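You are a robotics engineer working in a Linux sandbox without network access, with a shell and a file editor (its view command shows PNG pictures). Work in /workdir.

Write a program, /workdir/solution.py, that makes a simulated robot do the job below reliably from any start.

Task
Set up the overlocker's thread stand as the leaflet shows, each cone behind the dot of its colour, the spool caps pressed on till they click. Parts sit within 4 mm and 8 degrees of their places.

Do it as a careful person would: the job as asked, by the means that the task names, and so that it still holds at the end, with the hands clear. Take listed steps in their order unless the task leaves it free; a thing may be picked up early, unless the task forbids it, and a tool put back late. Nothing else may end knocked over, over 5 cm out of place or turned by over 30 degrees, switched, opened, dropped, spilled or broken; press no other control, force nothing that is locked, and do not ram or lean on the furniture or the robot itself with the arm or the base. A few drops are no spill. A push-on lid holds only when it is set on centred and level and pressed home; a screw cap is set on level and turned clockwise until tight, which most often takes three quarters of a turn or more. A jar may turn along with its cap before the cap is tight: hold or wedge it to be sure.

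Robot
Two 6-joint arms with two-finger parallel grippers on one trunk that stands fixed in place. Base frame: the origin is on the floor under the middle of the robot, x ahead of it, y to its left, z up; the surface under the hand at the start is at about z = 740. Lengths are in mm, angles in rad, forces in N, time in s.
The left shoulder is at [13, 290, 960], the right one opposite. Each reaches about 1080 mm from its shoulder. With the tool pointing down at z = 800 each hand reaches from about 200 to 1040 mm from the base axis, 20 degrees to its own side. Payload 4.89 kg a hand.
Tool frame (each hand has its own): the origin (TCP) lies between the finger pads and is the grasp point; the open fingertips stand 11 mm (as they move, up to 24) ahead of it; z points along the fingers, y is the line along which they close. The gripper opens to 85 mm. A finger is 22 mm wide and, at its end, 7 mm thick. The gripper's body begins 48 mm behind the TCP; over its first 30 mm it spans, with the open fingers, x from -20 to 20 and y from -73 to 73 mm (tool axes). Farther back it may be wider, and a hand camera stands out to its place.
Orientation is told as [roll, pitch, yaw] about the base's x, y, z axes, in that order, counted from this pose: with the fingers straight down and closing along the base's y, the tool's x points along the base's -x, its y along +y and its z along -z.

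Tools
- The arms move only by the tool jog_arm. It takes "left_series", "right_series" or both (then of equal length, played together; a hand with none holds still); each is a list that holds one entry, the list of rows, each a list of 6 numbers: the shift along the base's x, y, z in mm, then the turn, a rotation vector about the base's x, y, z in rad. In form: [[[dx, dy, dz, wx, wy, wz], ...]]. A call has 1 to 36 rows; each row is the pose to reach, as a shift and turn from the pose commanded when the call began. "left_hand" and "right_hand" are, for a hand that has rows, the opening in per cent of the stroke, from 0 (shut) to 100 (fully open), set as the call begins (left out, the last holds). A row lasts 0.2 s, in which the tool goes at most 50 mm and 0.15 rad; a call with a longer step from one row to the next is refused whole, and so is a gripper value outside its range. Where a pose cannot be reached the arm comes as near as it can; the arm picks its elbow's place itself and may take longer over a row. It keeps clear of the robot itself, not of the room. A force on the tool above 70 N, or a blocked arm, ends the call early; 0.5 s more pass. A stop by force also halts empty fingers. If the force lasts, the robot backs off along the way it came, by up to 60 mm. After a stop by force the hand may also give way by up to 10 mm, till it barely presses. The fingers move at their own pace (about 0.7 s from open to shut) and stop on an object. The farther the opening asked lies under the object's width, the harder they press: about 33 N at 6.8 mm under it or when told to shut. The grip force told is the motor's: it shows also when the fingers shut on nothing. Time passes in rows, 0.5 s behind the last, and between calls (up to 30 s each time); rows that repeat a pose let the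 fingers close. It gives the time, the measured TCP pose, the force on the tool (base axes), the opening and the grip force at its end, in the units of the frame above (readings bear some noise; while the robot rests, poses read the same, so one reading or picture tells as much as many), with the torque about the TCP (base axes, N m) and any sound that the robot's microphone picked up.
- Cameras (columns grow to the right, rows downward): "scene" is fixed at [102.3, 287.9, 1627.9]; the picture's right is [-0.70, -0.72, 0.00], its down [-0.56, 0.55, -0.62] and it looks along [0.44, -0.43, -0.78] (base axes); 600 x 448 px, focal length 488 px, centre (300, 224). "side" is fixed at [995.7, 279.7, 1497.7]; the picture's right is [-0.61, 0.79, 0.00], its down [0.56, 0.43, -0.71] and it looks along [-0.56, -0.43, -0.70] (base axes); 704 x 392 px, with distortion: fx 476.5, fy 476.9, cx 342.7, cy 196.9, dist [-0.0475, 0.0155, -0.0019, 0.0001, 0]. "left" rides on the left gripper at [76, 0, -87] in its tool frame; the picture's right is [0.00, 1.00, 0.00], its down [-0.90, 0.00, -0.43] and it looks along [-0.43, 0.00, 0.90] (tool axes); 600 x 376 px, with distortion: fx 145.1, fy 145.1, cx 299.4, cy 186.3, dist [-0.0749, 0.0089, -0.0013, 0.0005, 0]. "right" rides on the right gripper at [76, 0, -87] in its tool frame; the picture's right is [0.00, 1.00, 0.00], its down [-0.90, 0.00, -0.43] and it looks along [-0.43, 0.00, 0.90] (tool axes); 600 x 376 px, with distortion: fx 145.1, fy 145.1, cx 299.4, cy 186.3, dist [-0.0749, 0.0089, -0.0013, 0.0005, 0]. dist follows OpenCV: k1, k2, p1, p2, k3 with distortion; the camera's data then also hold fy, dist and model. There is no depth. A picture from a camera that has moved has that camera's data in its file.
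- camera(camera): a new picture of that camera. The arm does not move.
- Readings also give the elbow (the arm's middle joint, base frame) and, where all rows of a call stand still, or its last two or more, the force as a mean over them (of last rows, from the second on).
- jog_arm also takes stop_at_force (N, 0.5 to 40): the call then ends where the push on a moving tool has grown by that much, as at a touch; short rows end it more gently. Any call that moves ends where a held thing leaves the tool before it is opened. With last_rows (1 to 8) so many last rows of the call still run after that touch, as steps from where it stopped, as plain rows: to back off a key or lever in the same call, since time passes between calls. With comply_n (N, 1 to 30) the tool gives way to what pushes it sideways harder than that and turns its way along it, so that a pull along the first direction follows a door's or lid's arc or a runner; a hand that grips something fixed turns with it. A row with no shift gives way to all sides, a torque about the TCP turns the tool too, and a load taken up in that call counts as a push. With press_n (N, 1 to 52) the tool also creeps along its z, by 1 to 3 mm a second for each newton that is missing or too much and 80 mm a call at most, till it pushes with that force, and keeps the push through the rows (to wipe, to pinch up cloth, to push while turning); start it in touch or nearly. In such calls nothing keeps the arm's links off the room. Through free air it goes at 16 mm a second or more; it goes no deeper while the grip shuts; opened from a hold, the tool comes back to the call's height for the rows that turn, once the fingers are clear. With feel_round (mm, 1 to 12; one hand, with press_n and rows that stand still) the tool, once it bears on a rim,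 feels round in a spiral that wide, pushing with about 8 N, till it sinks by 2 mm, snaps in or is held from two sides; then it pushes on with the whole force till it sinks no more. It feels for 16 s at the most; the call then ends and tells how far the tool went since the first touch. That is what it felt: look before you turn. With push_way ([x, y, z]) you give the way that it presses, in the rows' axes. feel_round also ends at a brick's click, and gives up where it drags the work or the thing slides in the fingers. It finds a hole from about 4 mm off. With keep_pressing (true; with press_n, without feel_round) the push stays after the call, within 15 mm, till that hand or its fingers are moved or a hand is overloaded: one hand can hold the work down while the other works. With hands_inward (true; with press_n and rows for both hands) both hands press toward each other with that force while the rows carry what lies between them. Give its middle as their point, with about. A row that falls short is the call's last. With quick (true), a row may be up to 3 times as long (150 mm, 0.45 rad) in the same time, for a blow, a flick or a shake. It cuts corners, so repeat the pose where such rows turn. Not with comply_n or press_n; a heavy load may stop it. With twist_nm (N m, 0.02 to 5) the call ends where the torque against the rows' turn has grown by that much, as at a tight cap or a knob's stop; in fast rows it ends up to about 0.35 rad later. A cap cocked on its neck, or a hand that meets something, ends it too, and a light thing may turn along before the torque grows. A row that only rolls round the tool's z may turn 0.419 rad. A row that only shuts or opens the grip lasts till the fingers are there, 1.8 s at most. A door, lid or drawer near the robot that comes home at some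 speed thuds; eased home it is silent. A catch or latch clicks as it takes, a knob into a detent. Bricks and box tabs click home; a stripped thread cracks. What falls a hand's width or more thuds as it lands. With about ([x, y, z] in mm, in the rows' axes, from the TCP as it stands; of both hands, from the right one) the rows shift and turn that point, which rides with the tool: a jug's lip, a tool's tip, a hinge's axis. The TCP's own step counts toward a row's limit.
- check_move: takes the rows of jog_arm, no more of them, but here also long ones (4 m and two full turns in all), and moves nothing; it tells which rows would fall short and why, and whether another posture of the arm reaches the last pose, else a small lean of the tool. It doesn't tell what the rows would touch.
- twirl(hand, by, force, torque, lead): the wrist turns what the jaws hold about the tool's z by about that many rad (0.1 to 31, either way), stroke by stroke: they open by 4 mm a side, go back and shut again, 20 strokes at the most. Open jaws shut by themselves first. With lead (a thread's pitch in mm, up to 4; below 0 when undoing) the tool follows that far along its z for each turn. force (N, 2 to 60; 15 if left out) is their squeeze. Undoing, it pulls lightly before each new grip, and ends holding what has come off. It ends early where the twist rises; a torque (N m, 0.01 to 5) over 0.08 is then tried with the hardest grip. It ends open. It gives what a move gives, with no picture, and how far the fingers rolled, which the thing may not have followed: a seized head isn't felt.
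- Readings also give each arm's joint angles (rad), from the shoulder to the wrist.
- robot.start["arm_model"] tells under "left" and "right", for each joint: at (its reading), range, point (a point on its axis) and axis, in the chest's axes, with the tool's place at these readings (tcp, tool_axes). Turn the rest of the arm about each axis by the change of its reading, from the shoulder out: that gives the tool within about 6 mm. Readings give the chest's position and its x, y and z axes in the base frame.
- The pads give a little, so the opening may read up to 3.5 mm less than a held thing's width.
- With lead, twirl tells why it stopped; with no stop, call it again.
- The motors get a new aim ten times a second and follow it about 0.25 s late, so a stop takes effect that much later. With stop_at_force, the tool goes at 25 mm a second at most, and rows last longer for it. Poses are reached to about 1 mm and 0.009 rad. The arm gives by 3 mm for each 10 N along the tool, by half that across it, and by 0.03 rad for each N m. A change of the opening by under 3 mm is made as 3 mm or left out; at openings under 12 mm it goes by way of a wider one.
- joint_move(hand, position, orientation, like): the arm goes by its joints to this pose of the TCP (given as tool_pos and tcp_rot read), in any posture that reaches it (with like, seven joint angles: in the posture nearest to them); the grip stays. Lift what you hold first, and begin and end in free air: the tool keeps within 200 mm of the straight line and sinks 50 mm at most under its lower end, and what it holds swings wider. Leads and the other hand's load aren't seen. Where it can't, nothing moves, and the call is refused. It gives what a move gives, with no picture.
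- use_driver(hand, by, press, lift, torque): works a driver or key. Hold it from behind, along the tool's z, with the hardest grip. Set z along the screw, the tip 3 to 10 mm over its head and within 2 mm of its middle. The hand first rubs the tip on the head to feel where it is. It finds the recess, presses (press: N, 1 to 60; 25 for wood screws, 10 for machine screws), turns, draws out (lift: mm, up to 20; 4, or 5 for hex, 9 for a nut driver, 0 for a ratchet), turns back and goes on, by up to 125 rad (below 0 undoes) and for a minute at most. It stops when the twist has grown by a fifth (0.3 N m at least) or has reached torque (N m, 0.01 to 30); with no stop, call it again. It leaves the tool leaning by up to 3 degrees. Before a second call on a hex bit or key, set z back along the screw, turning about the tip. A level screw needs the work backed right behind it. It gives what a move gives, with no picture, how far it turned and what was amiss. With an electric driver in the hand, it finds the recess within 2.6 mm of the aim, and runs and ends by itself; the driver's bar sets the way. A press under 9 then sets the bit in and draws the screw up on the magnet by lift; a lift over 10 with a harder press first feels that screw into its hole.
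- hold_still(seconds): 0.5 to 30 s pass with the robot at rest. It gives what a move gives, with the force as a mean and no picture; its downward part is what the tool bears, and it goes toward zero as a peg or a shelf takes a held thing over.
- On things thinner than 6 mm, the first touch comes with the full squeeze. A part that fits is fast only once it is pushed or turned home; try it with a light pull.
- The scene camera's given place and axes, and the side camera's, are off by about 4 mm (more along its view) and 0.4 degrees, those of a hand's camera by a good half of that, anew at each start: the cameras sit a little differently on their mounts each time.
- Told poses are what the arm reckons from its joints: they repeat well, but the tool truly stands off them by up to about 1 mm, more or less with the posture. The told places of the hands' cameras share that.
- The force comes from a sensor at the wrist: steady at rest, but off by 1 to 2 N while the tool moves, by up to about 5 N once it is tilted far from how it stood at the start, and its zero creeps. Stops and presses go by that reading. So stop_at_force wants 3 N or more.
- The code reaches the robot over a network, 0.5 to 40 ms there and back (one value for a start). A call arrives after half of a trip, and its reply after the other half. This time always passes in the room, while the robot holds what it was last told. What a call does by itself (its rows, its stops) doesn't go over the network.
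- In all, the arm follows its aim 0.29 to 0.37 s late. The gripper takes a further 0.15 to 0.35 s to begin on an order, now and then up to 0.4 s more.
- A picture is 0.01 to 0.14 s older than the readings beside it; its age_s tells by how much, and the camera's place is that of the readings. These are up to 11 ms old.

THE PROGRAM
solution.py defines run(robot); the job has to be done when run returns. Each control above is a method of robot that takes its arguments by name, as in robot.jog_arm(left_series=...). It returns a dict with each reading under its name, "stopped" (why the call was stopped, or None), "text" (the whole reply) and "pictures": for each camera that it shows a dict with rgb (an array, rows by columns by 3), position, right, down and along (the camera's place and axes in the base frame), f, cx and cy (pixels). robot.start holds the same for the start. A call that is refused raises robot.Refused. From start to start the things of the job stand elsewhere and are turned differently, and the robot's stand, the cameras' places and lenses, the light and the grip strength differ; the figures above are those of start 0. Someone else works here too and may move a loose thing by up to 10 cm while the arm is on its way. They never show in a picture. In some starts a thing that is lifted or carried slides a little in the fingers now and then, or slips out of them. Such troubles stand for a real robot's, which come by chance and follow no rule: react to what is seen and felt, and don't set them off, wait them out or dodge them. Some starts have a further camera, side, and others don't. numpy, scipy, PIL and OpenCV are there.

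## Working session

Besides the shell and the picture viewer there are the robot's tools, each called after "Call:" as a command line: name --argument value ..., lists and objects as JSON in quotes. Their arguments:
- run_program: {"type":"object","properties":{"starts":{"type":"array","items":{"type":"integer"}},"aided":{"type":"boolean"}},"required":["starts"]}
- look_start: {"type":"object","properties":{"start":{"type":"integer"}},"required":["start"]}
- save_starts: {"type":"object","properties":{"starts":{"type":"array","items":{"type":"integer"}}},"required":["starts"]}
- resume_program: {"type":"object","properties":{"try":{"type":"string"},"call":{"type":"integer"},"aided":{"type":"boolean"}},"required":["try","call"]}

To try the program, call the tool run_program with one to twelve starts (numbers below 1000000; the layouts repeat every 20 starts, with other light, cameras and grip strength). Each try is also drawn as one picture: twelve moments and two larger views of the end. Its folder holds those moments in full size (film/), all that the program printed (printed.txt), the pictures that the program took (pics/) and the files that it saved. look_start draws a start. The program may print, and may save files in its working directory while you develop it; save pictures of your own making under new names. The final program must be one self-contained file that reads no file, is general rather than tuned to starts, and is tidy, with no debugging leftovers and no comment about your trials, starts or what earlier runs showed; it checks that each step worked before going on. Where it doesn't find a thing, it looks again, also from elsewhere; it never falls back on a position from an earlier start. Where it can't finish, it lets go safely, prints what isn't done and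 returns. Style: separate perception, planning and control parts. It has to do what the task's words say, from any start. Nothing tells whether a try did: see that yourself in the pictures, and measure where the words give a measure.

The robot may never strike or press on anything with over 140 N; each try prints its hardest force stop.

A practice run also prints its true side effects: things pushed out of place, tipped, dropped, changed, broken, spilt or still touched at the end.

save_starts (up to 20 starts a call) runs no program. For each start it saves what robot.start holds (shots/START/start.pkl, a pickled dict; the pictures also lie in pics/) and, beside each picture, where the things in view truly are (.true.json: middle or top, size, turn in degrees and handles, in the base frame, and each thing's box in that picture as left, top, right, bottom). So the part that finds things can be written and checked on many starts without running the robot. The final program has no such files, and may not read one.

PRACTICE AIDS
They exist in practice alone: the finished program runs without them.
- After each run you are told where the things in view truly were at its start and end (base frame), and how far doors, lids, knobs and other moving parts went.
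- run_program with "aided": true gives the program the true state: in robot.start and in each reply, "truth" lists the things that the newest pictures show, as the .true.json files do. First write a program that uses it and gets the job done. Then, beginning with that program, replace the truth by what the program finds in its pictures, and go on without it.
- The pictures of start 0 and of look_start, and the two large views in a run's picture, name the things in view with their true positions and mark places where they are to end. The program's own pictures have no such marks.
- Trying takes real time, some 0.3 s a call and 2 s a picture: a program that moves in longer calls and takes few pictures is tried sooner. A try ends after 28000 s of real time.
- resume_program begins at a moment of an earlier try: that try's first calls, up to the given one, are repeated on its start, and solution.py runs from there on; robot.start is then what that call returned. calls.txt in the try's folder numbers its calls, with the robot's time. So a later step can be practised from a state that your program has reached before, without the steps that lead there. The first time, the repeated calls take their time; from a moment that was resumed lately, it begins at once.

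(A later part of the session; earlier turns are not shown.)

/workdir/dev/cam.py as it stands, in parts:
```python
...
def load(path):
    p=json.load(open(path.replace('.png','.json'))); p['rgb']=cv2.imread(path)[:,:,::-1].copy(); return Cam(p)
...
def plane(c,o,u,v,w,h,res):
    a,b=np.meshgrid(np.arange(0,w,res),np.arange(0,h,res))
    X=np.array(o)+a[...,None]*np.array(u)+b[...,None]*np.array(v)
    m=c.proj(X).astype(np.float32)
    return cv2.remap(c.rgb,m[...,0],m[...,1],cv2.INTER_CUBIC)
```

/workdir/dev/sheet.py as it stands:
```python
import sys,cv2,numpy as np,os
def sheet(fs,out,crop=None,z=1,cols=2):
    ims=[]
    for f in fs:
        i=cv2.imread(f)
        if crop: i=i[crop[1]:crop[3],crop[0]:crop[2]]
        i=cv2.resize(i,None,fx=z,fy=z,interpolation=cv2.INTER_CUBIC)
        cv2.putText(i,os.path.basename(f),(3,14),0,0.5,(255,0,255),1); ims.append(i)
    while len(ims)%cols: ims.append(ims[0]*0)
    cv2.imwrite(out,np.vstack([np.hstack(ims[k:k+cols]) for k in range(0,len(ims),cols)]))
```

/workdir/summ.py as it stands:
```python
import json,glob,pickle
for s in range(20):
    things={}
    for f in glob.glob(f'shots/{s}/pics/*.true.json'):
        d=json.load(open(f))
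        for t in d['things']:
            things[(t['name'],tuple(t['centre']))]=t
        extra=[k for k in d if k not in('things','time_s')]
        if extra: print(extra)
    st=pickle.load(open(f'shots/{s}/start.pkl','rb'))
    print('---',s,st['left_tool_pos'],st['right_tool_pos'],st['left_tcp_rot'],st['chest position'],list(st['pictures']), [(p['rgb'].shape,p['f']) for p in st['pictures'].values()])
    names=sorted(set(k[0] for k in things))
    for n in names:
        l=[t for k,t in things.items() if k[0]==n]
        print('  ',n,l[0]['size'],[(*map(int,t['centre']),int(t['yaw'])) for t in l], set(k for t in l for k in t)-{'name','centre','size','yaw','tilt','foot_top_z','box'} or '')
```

View /workdir/pics/a.png

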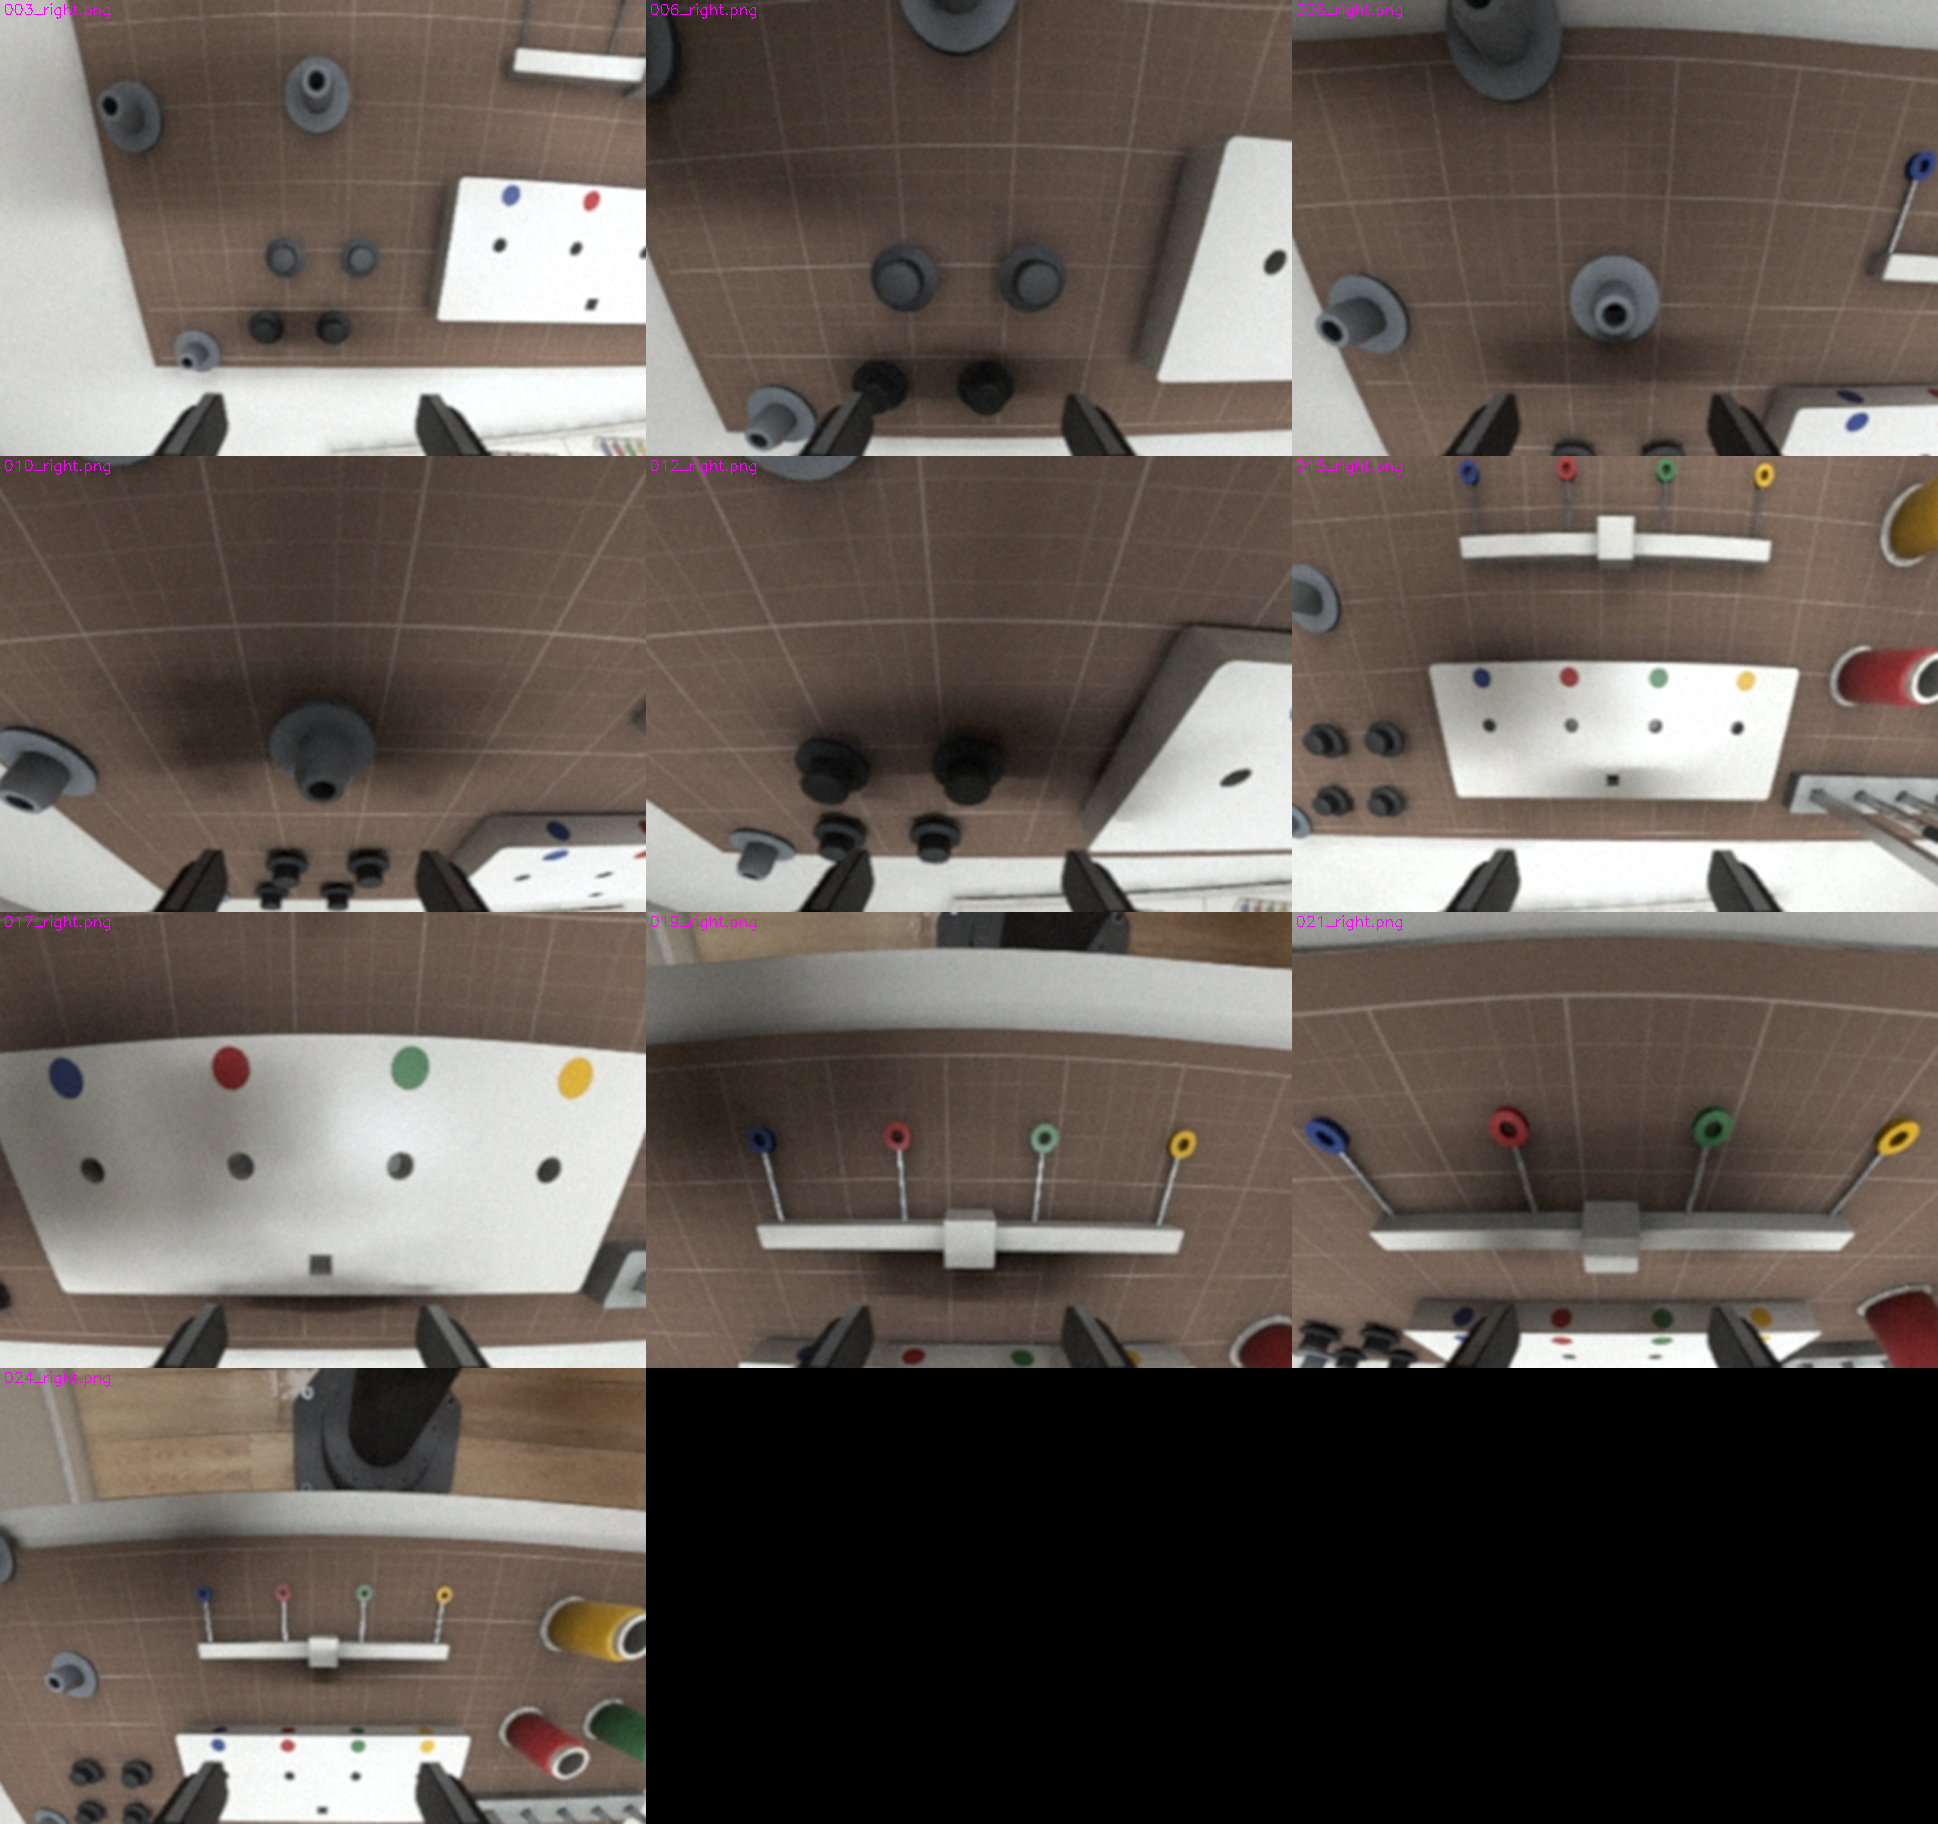

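View /workdir/pics/b.png

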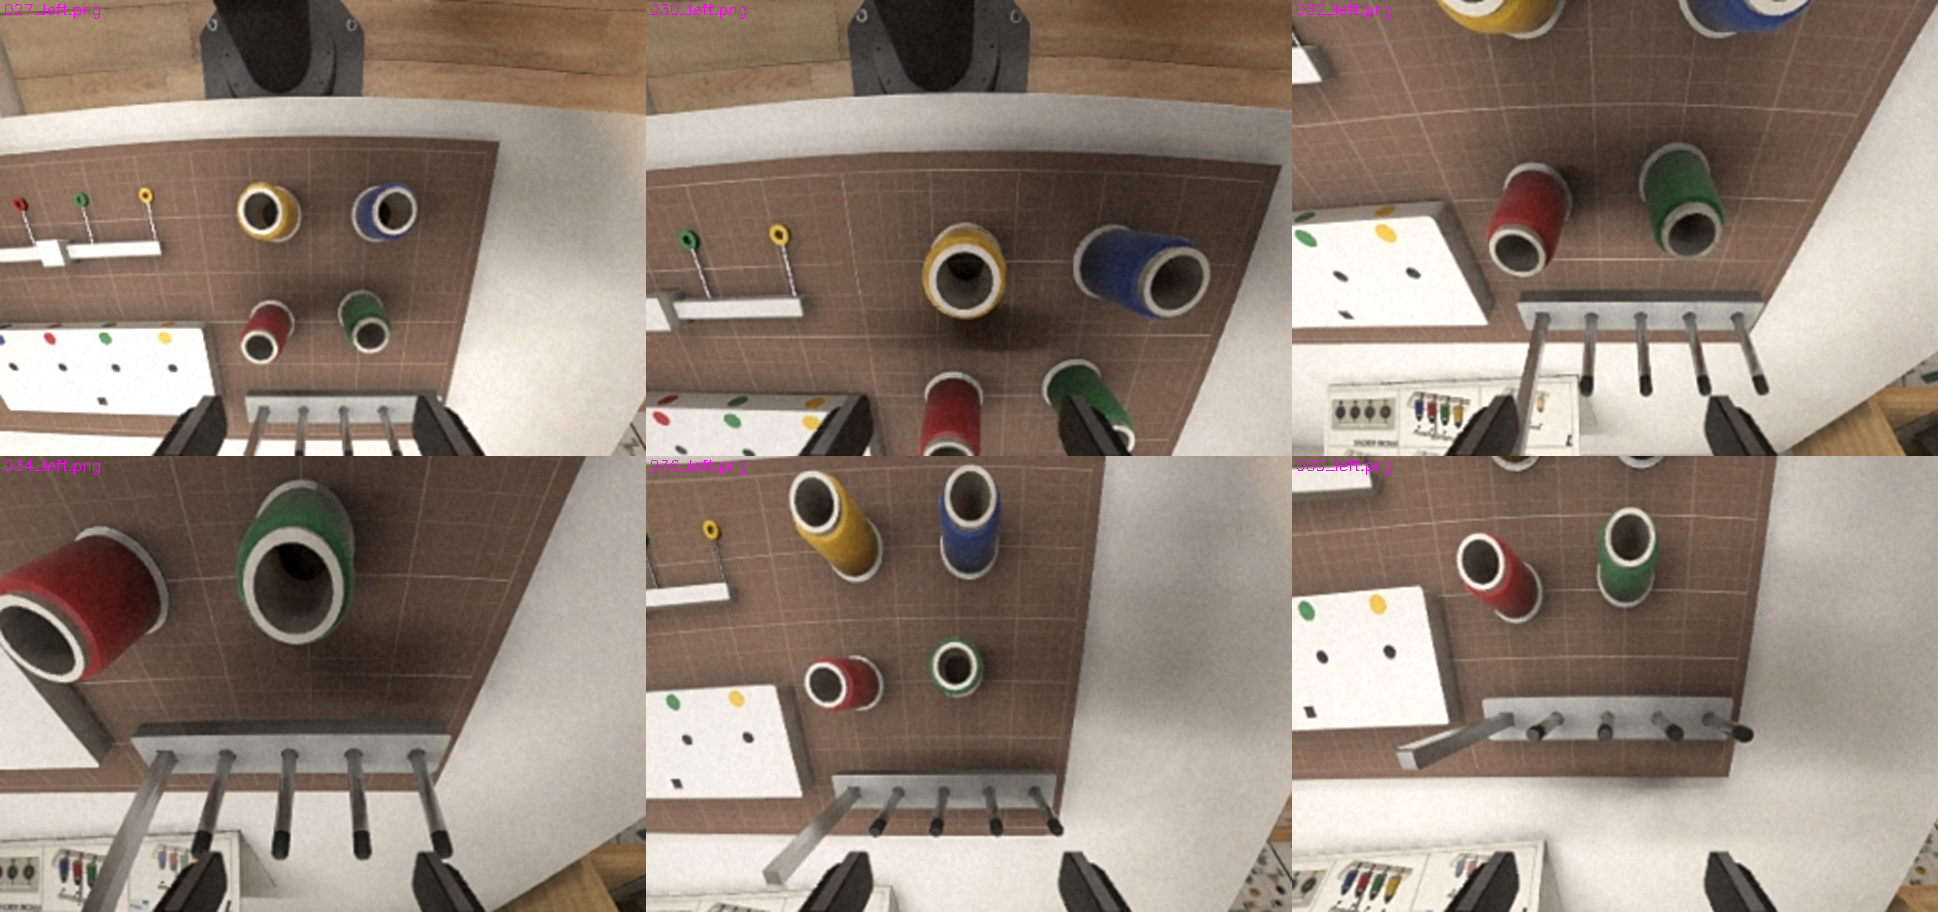

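```bash
cd /workdir/dev && cat > ortho.py <<'E'
from cam import *
def ortho(f,cx,cy,z,w,h,res=0.25,grid=10):
    c=load(f) if isinstance(f,str) else f
    # rows: +x down; cols: +y right
    o=np.array([cx-h/2,cy-w/2,z]); im=plane(c,o,[0,1,0],[1,0,0],w,h,res)[:,:,::-1].copy()
    im=np.clip((im/255.)**0.7*255,0,255).astype(np.uint8)
    for k in range(-30,31):
        x=int((h/2+k*grid)/res); y=int((w/2+k*grid)/res)
        col=(255,0,255) if k else (0,255,0)
        if 0<=x<im.shape[0]: im[x,::6]=col
        if 0<=y<im.shape[1]: im[::6,y]=col
    return im
E
python3 -c "
from ortho import *
P='../runs/004_start0/pics/'
a=ortho(P+'017_right.png',545,-140,773,300,120,0.2)
b=ortho(P+'019_right.png',401,-140,763,300,80,0.2)
c=np.hstack([ortho(P+'008_right.png',442,-374,775,60,60,0.2),ortho(P+'008_right.png',442,-374,752,60,60,0.2),ortho(P+'006_right.png',550,-340,771,60,60,0.2),ortho(P+'030_left.png',395,70,815,60,60,0.2),ortho(P+'019_right.png',421,-140,769,60,60,0.2)])
d=np.hstack([ortho(P+'038_left.png',595,135,845,240,60,0.2),ortho(P+'038_left.png',595,45,899,60,60,0.2)])
e=ortho(P+'038_left.png',595,135,769,300,60,0.2)
cv2.imwrite('../pics/a.png',np.vstack([a,b,c,d,e]))
"
```

```text
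Traceback (most recent call last):
  File "<string>", line 7, in <module>
    d=np.hstack([ortho(P+'038_left.png',595,135,845,240,60,0.2),ortho(P+'038_left.png',595,45,899,60,60,0.2)])
                 ~~~~~^^^^^^^^^^^^^^^^^^^^^^^^^^^^^^^^^^^^^^^^^
  File "/workdir/dev/ortho.py", line 3, in ortho
    c=load(f) if isinstance(f,str) else f
      ~~~~^^^
  File "/workdir/dev/cam.py", line 24, in load
    p=json.load(open(path.replace('.png','.json'))); p['rgb']=cv2.imread(path)[:,:,::-1].copy(); return Cam(p)
                ~~~~^^^^^^^^^^^^^^^^^^^^^^^^^^^^^^
FileNotFoundError: [Errno 2] No such file or directory: '../runs/004_start0/pics/038_left.json'
```

View /workdir/pics/a.png

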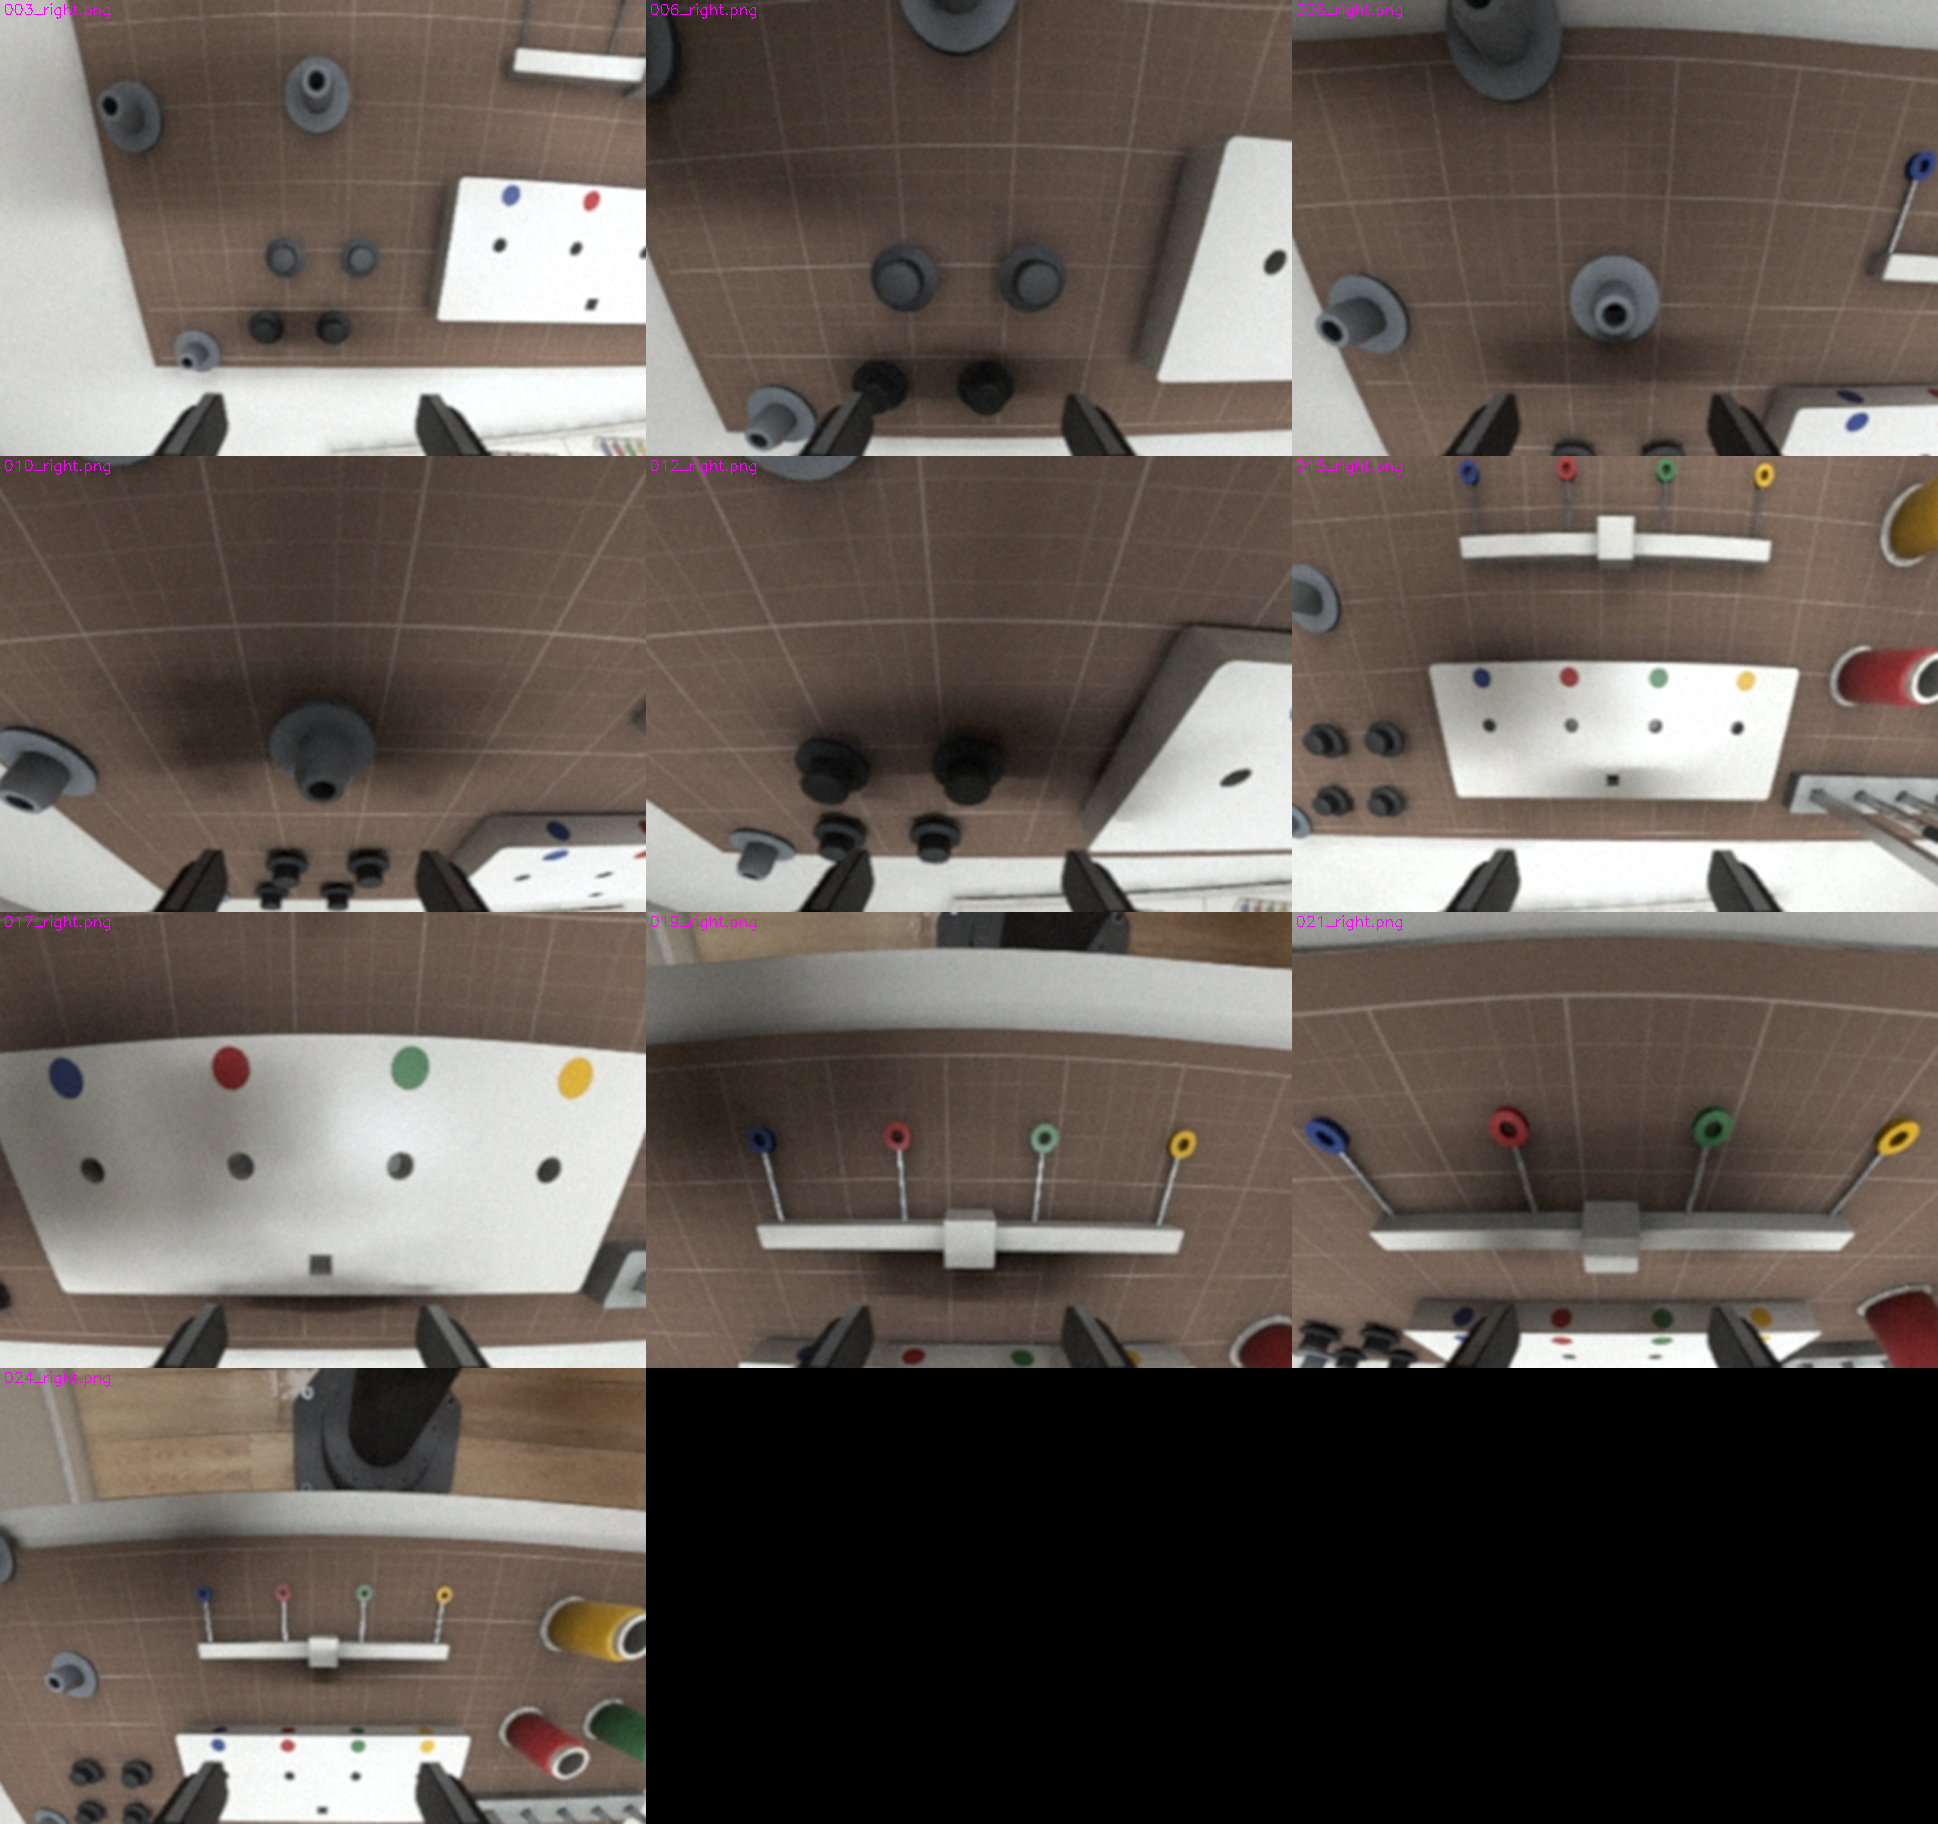

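```bash
cd /workdir/dev && ls ../runs/004_start0/pics/*left.png; python3 -c "
from ortho import *
P='../runs/004_start0/pics/'
a=ortho(P+'017_right.png',545,-140,773,300,120,0.2)
b=ortho(P+'019_right.png',401,-140,763,300,80,0.2)
c=np.hstack([ortho(P+'008_right.png',442,-374,775,60,60,0.2),ortho(P+'008_right.png',442,-374,752,60,60,0.2),ortho(P+'006_right.png',550,-340,771,60,60,0.2),ortho(P+'030_left.png',395,70,815,60,60,0.2),ortho(P+'019_right.png',421,-140,769,60,60,0.2)])
d=np.hstack([ortho(P+'039_left.png',595,135,845,240,60,0.2),ortho(P+'039_left.png',595,45,899,60,60,0.2)])
e=ortho(P+'039_left.png',595,135,769,300,60,0.2)
cv2.imwrite('../pics/a.png',np.vstack([a,b,c,d,e]))
" && echo ok
```

```text
../runs/004_start0/pics/000_left.png
../runs/004_start0/pics/027_left.png
../runs/004_start0/pics/030_left.png
../runs/004_start0/pics/032_left.png
../runs/004_start0/pics/034_left.png
../runs/004_start0/pics/036_left.png
../runs/004_start0/pics/039_left.png
../runs/004_start0/pics/041_left.png
ok
```

View /workdir/pics/a.png

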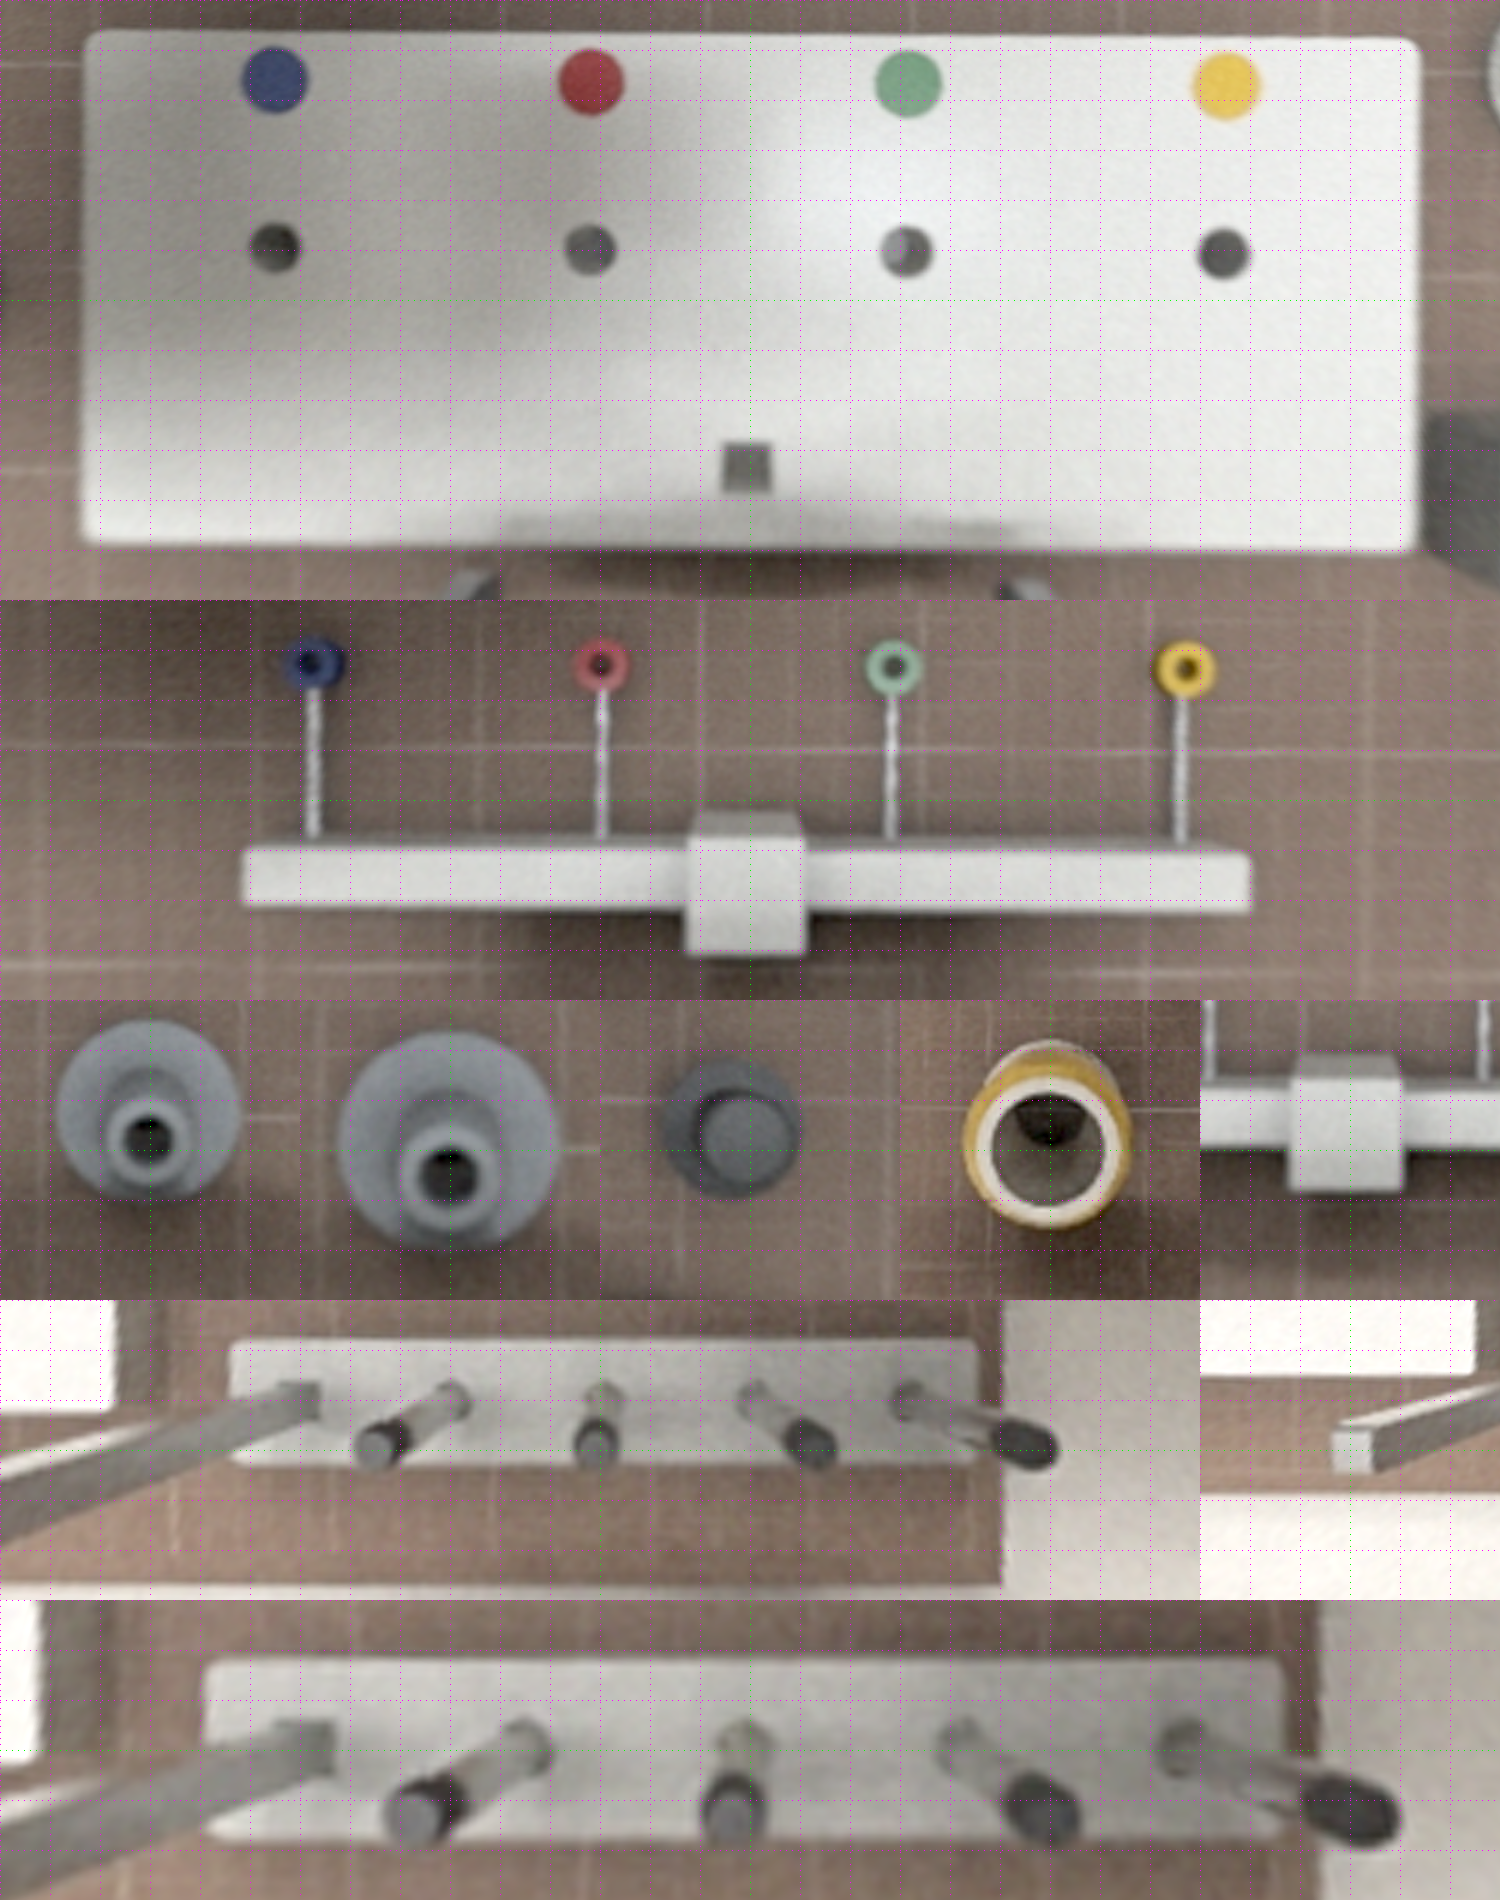

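```bash
cd /workdir
cat > dev/lib1.py <<'E'
import numpy as np, json, pickle
from scipy.spatial.transform import Rotation as Rot
np.set_printoptions(precision=2,suppress=True,linewidth=200)
R0=np.diag([-1.,1,-1])
def rot(rpy): return Rot.from_euler('xyz',rpy).as_matrix()@R0
KNOWN=('clock','left_','right_','chest','left j','right j')
class A:
    def __init__(s,robot): s.r=robot; s.last=robot.start; s.n=0
    def pose(s,h): return np.array(s.last[h+'_tool_pos'],float), rot(s.last[h+'_tcp_rot'])
    def rows(s,h,rows,hand=None,tag='',**kw):
        a={h+'_series':[[list(map(float,r)) for r in rows]]}
        if hand is not None: a[h+'_hand']=hand
        s.last=L=s.r.jog_arm(**a,**kw); s.n+=1
        extra=[l for l in L['text'].split('\n') if not l.startswith(KNOWN)]
        print(s.n,'%.1f'%L['clock'],h[0],tag,L[h+'_tool_pos'],L[h+'_tcp_rot'],'F',L[h+'_wrist_force'],'T',L[h+'_wrist_torque'],'gap',L[h+'_finger_gap'],L[h+'_grasp_force'],L['stopped'] or '',extra or '')
        return L
    def go(s,h,p,rpy=(0,0,0),step=40,hand=None,**kw):
        p0,Ra=s.pose(h); d=np.array(p)-p0; w=Rot.from_matrix(rot(rpy)@Ra.T).as_rotvec()
        n=int(max(1,np.ceil(np.linalg.norm(d)/step),np.ceil(np.linalg.norm(w)/0.13)))
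        rows=[np.r_[d,w]*(i+1)/n for i in range(n)]
        if len(rows)<36 and not kw: rows.append(rows[-1])
        return s.rows(h,rows,hand,tag='go'+str(np.round(p,1)),**kw)
    def by(s,h,d,step=40,hand=None,**kw):
        n=int(max(1,np.ceil(np.linalg.norm(d[:3])/step)))
        d=np.r_[d,[0]*(6-len(d))]
        return s.rows(h,[d*(i+1)/n for i in range(n)],hand,tag='by'+str(d),**kw)
    def grip(s,h,pct,n=1): return s.rows(h,[[0]*6]*n,pct,tag='grip%d'%pct)
    def pic(s,c,names=()):
        r=s.r.camera(camera=c); s.n+=1
        print(s.n,'pic',c,[(t['name'],t['centre'],t['yaw'],t['tilt']) for t in r.get('truth',[]) if any(n in t['name'] for n in names)])
        return r
E
cat dev/lib1.py > solution.py && cat >> solution.py <<'E'
def run(robot):
    a=A(robot); h='left'; Y=(0,0,-np.pi/2)
    a.go(h,[595,225,950],Y,hand=40)
    a.go(h,[595,225,880],Y)
    for d in ([.3,0,0],[.3,0,0],[.3,0,0],[-.3,0,0],[-.3,0,0],[-.3,0,0],[0,0,0],[0,.2,0],[0,.2,0],[0,-.4,0],[0,0,0,.004,0,0],[0,0,0,-.004,0,0]): a.by(h,d)
    for k,(sy,hy,off) in enumerate([(225,-236,0),(180,-172,0.7),(135,-108,1.4),(90,-44,2.5)]):
        a.go(h,[595,sy,880],Y,hand=35)
        a.go(h,[595,sy,830],Y); a.go(h,[595,sy,830],Y)
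        a.pic(h)
        a.grip(h,0)
        a.by(h,[0,0,40],step=10)
        a.pic(h,['spindle'])
        a.go(h,[537,max(sy,150),965],Y)
        a.go(h,[537,hy,965],Y)
        a.go(h,[537,hy+off,860],Y); a.go(h,[537,hy+off,860],Y)
        a.pic(h,['spindle'])
        r=a.by(h,[0,0,-35],step=3,stop_at_force=6)
        if a.pose(h)[0][2]>845:
            a.rows(h,[[0]*6]*2,press_n=12,feel_round=4,tag='feel')
        a.pic(h,['spindle','base'])
        a.grip(h,35)
        a.by(h,[0,0,130])
        a.pic(h,['spindle','base'])
        a.go(h,[537,150,965],Y)
E
```

```text
(no output)
```

Call:
run_program --starts '[0]' --aided true

```text
start 0: the program ran to its end; ended at 110 s after 87 calls; force stops 0; side effects: none; picture: runs/005_start0/film.png
truly, at the start (base frame, mm): thread stand base middle [545.0, -140.0, 761.0], turned -90.0 degrees; spindle middle [595.0, 225.0, 797.0], turned -90.0 degrees; cone holder middle [338.0, -417.0, 762.0], turned -74.0 degrees; overlocker cone middle [395.0, 70.0, 782.0], turned -90.0 degrees; spindle middle [595.0, 180.0, 797.0], turned -90.0 degrees; cone holder middle [450.0, -508.0, 762.0], turned 163.0 degrees; overlocker cone middle [485.0, 150.0, 782.0], turned -90.0 degrees; spindle middle [595.0, 135.0, 797.0], turned -90.0 degrees; cone holder middle [636.0, -490.0, 762.0], turned 180.0 degrees; overlocker cone middle [495.0, 60.0, 782.0], turned -90.0 degrees; spindle middle [595.0, 90.0, 797.0], turned -90.0 degrees; cone holder middle [442.0, -374.0, 762.0], turned -170.0 degrees; overlocker cone middle [395.0, 160.0, 782.0], turned -90.0 degrees; square mast middle [595.0, 45.0, 824.0], turned -90.0 degrees; thread guide middle [401.0, -140.0, 759.0], turned -90.0 degrees; spool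 cap middle [550.0, -340.0, 760.0], turned -90.0 degrees
truly, at the end (base frame, mm): thread stand base middle [545.0, -140.0, 761.0], turned -90.0 degrees; spindle middle [537.0, -236.0, 803.0], turned -72.0 degrees; cone holder middle [338.0, -417.0, 762.0], turned -74.0 degrees; overlocker cone middle [395.0, 70.0, 782.0], turned -90.0 degrees; spindle middle [537.0, -172.0, 803.0], turned -90.0 degrees; cone holder middle [450.0, -508.0, 762.0], turned 163.0 degrees; overlocker cone middle [485.0, 150.0, 782.0], turned -90.0 degrees; spindle middle [537.0, -108.0, 803.0], turned -90.0 degrees; cone holder middle [636.0, -490.0, 762.0], turned -180.0 degrees; overlocker cone middle [495.0, 60.0, 782.0], turned -90.0 degrees; spindle middle [537.0, -44.0, 803.0], turned -90.0 degrees; cone holder middle [442.0, -374.0, 762.0], turned -170.0 degrees; overlocker cone middle [395.0, 160.0, 782.0], turned -90.0 degrees; square mast middle [595.0, 45.0, 824.0], turned -90.0 degrees; thread guide middle [401.0, -140.0, 759.0], turned -90.0 degrees; spool cap middle [550.0, -340.0, 760.0], turned -90.0 degrees
36.9, 150.6, 964.9] [0.0, 0.002, -1.576] F [0.2, 0.7, -0.1] T [-0.09, 0.01, 0.01] gap 10.0 32.8  
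77 89.2 l go[537 -44 965] [536.9, -45.1, 965.0] [-0.002, 0.0, -1.567] F [0.0, 0.9, -0.5] T [-0.12, 0.0, 0.0] gap 10.0 32.4  
78 90.7 l go[537.  -41.5 860. ] [537.3, -41.0, 859.7] [-0.002, 0.002, -1.567] F [0.0, 0.9, -0.1] T [-0.12, 0.0, -0.02] gap 10.0 32.6  
79 91.7 l go[537.  -41.5 860. ] [537.4, -40.8, 860.5] [-0.002, 0.002, -1.576] F [-0.2, 0.6, -0.3] T [-0.07, -0.03, -0.01] gap 10.0 32.8  
80 pic left [('spindle', [537.0, -236.0, 803.0], -72.0, 0), ('spindle', [537.0, -172.0, 803.0], -90.0, 0), ('spindle', [537.0, -108.0, 803.0], -90.0, 0), ('spindle', [537.0, -41.0, 827.0], -90.0, 0)]
81 93.1 l by[  0   0 -35   0   0   0] [536.8, -41.3, 854.4] [-0.002, 0.0, -1.578] F [-0.6, 0.9, 0.9] T [-0.06, -0.02, 0.0] gap 10.0 32.7 stopped in row 4 (left hand): the force on the tool changed by as much as was asked; the commanded pose now lies on the row's line, as far along as the tool got ["stopped in row 4 (left hand): the force on the tool changed by as much as was asked; the commanded pose now lies on the row's line, as far along as the tool got"]
82 104.9 l feel [537.2, -46.3, 835.5] [0.002, -0.01, -1.578] F [-0.6, 0.8, 0.8] T [-0.09, -0.04, 0.01] gap 10.0 33.1 stopped in row 2 (left hand): it sank and bears again, or is held from two sides; the commanded pose is now the measured one ['the left tool went since the first touch: [0.1, -4.7, -18.5]', 'stopped in row 2 (left hand): it sank and bears again, or is held from two sides; the commanded pose is now the measured one']
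83 pic left [('thread stand base', [545.0, -140.0, 761.0], -90.0, 0), ('spindle', [537.0, -236.0, 803.0], -72.0, 0), ('spindle', [537.0, -172.0, 803.0], -90.0, 0), ('spindle', [537.0, -108.0, 803.0], -90.0, 0), ('spindle', [537.0, -46.0, 803.0], -90.0, 2)]
84 106.2 l grip35 [537.2, -46.3, 835.5] [0.002, -0.009, -1.578] F [-0.4, 0.7, -0.5] T [-0.09, -0.07, 0.01] gap 29.6 0.0  
85 107.7 l by[  0   0 130   0   0   0] [537.3, -46.2, 965.1] [0.003, -0.01, -1.578] F [0.6, 1.3, -0.4] T [-0.19, 0.09, -0.01] gap 29.6 0.1  
86 pic left [('thread stand base', [545.0, -140.0, 761.0], -90.0, 0), ('spindle', [537.0, -236.0, 803.0], -72.0, 0), ('spindle', [537.0, -172.0, 803.0], -90.0, 0), ('spindle', [537.0, -108.0, 803.0], -90.0, 0), ('spindle', [537.0, -44.0, 803.0], -90.0, 0)]
87 109.5 l go[537 150 965] [536.7, 150.1, 965.2] [0.004, -0.002, -1.569] F [-0.1, 0.9, 0.1] T [-0.14, -0.03, 0.0] gap 29.6 0.0
```

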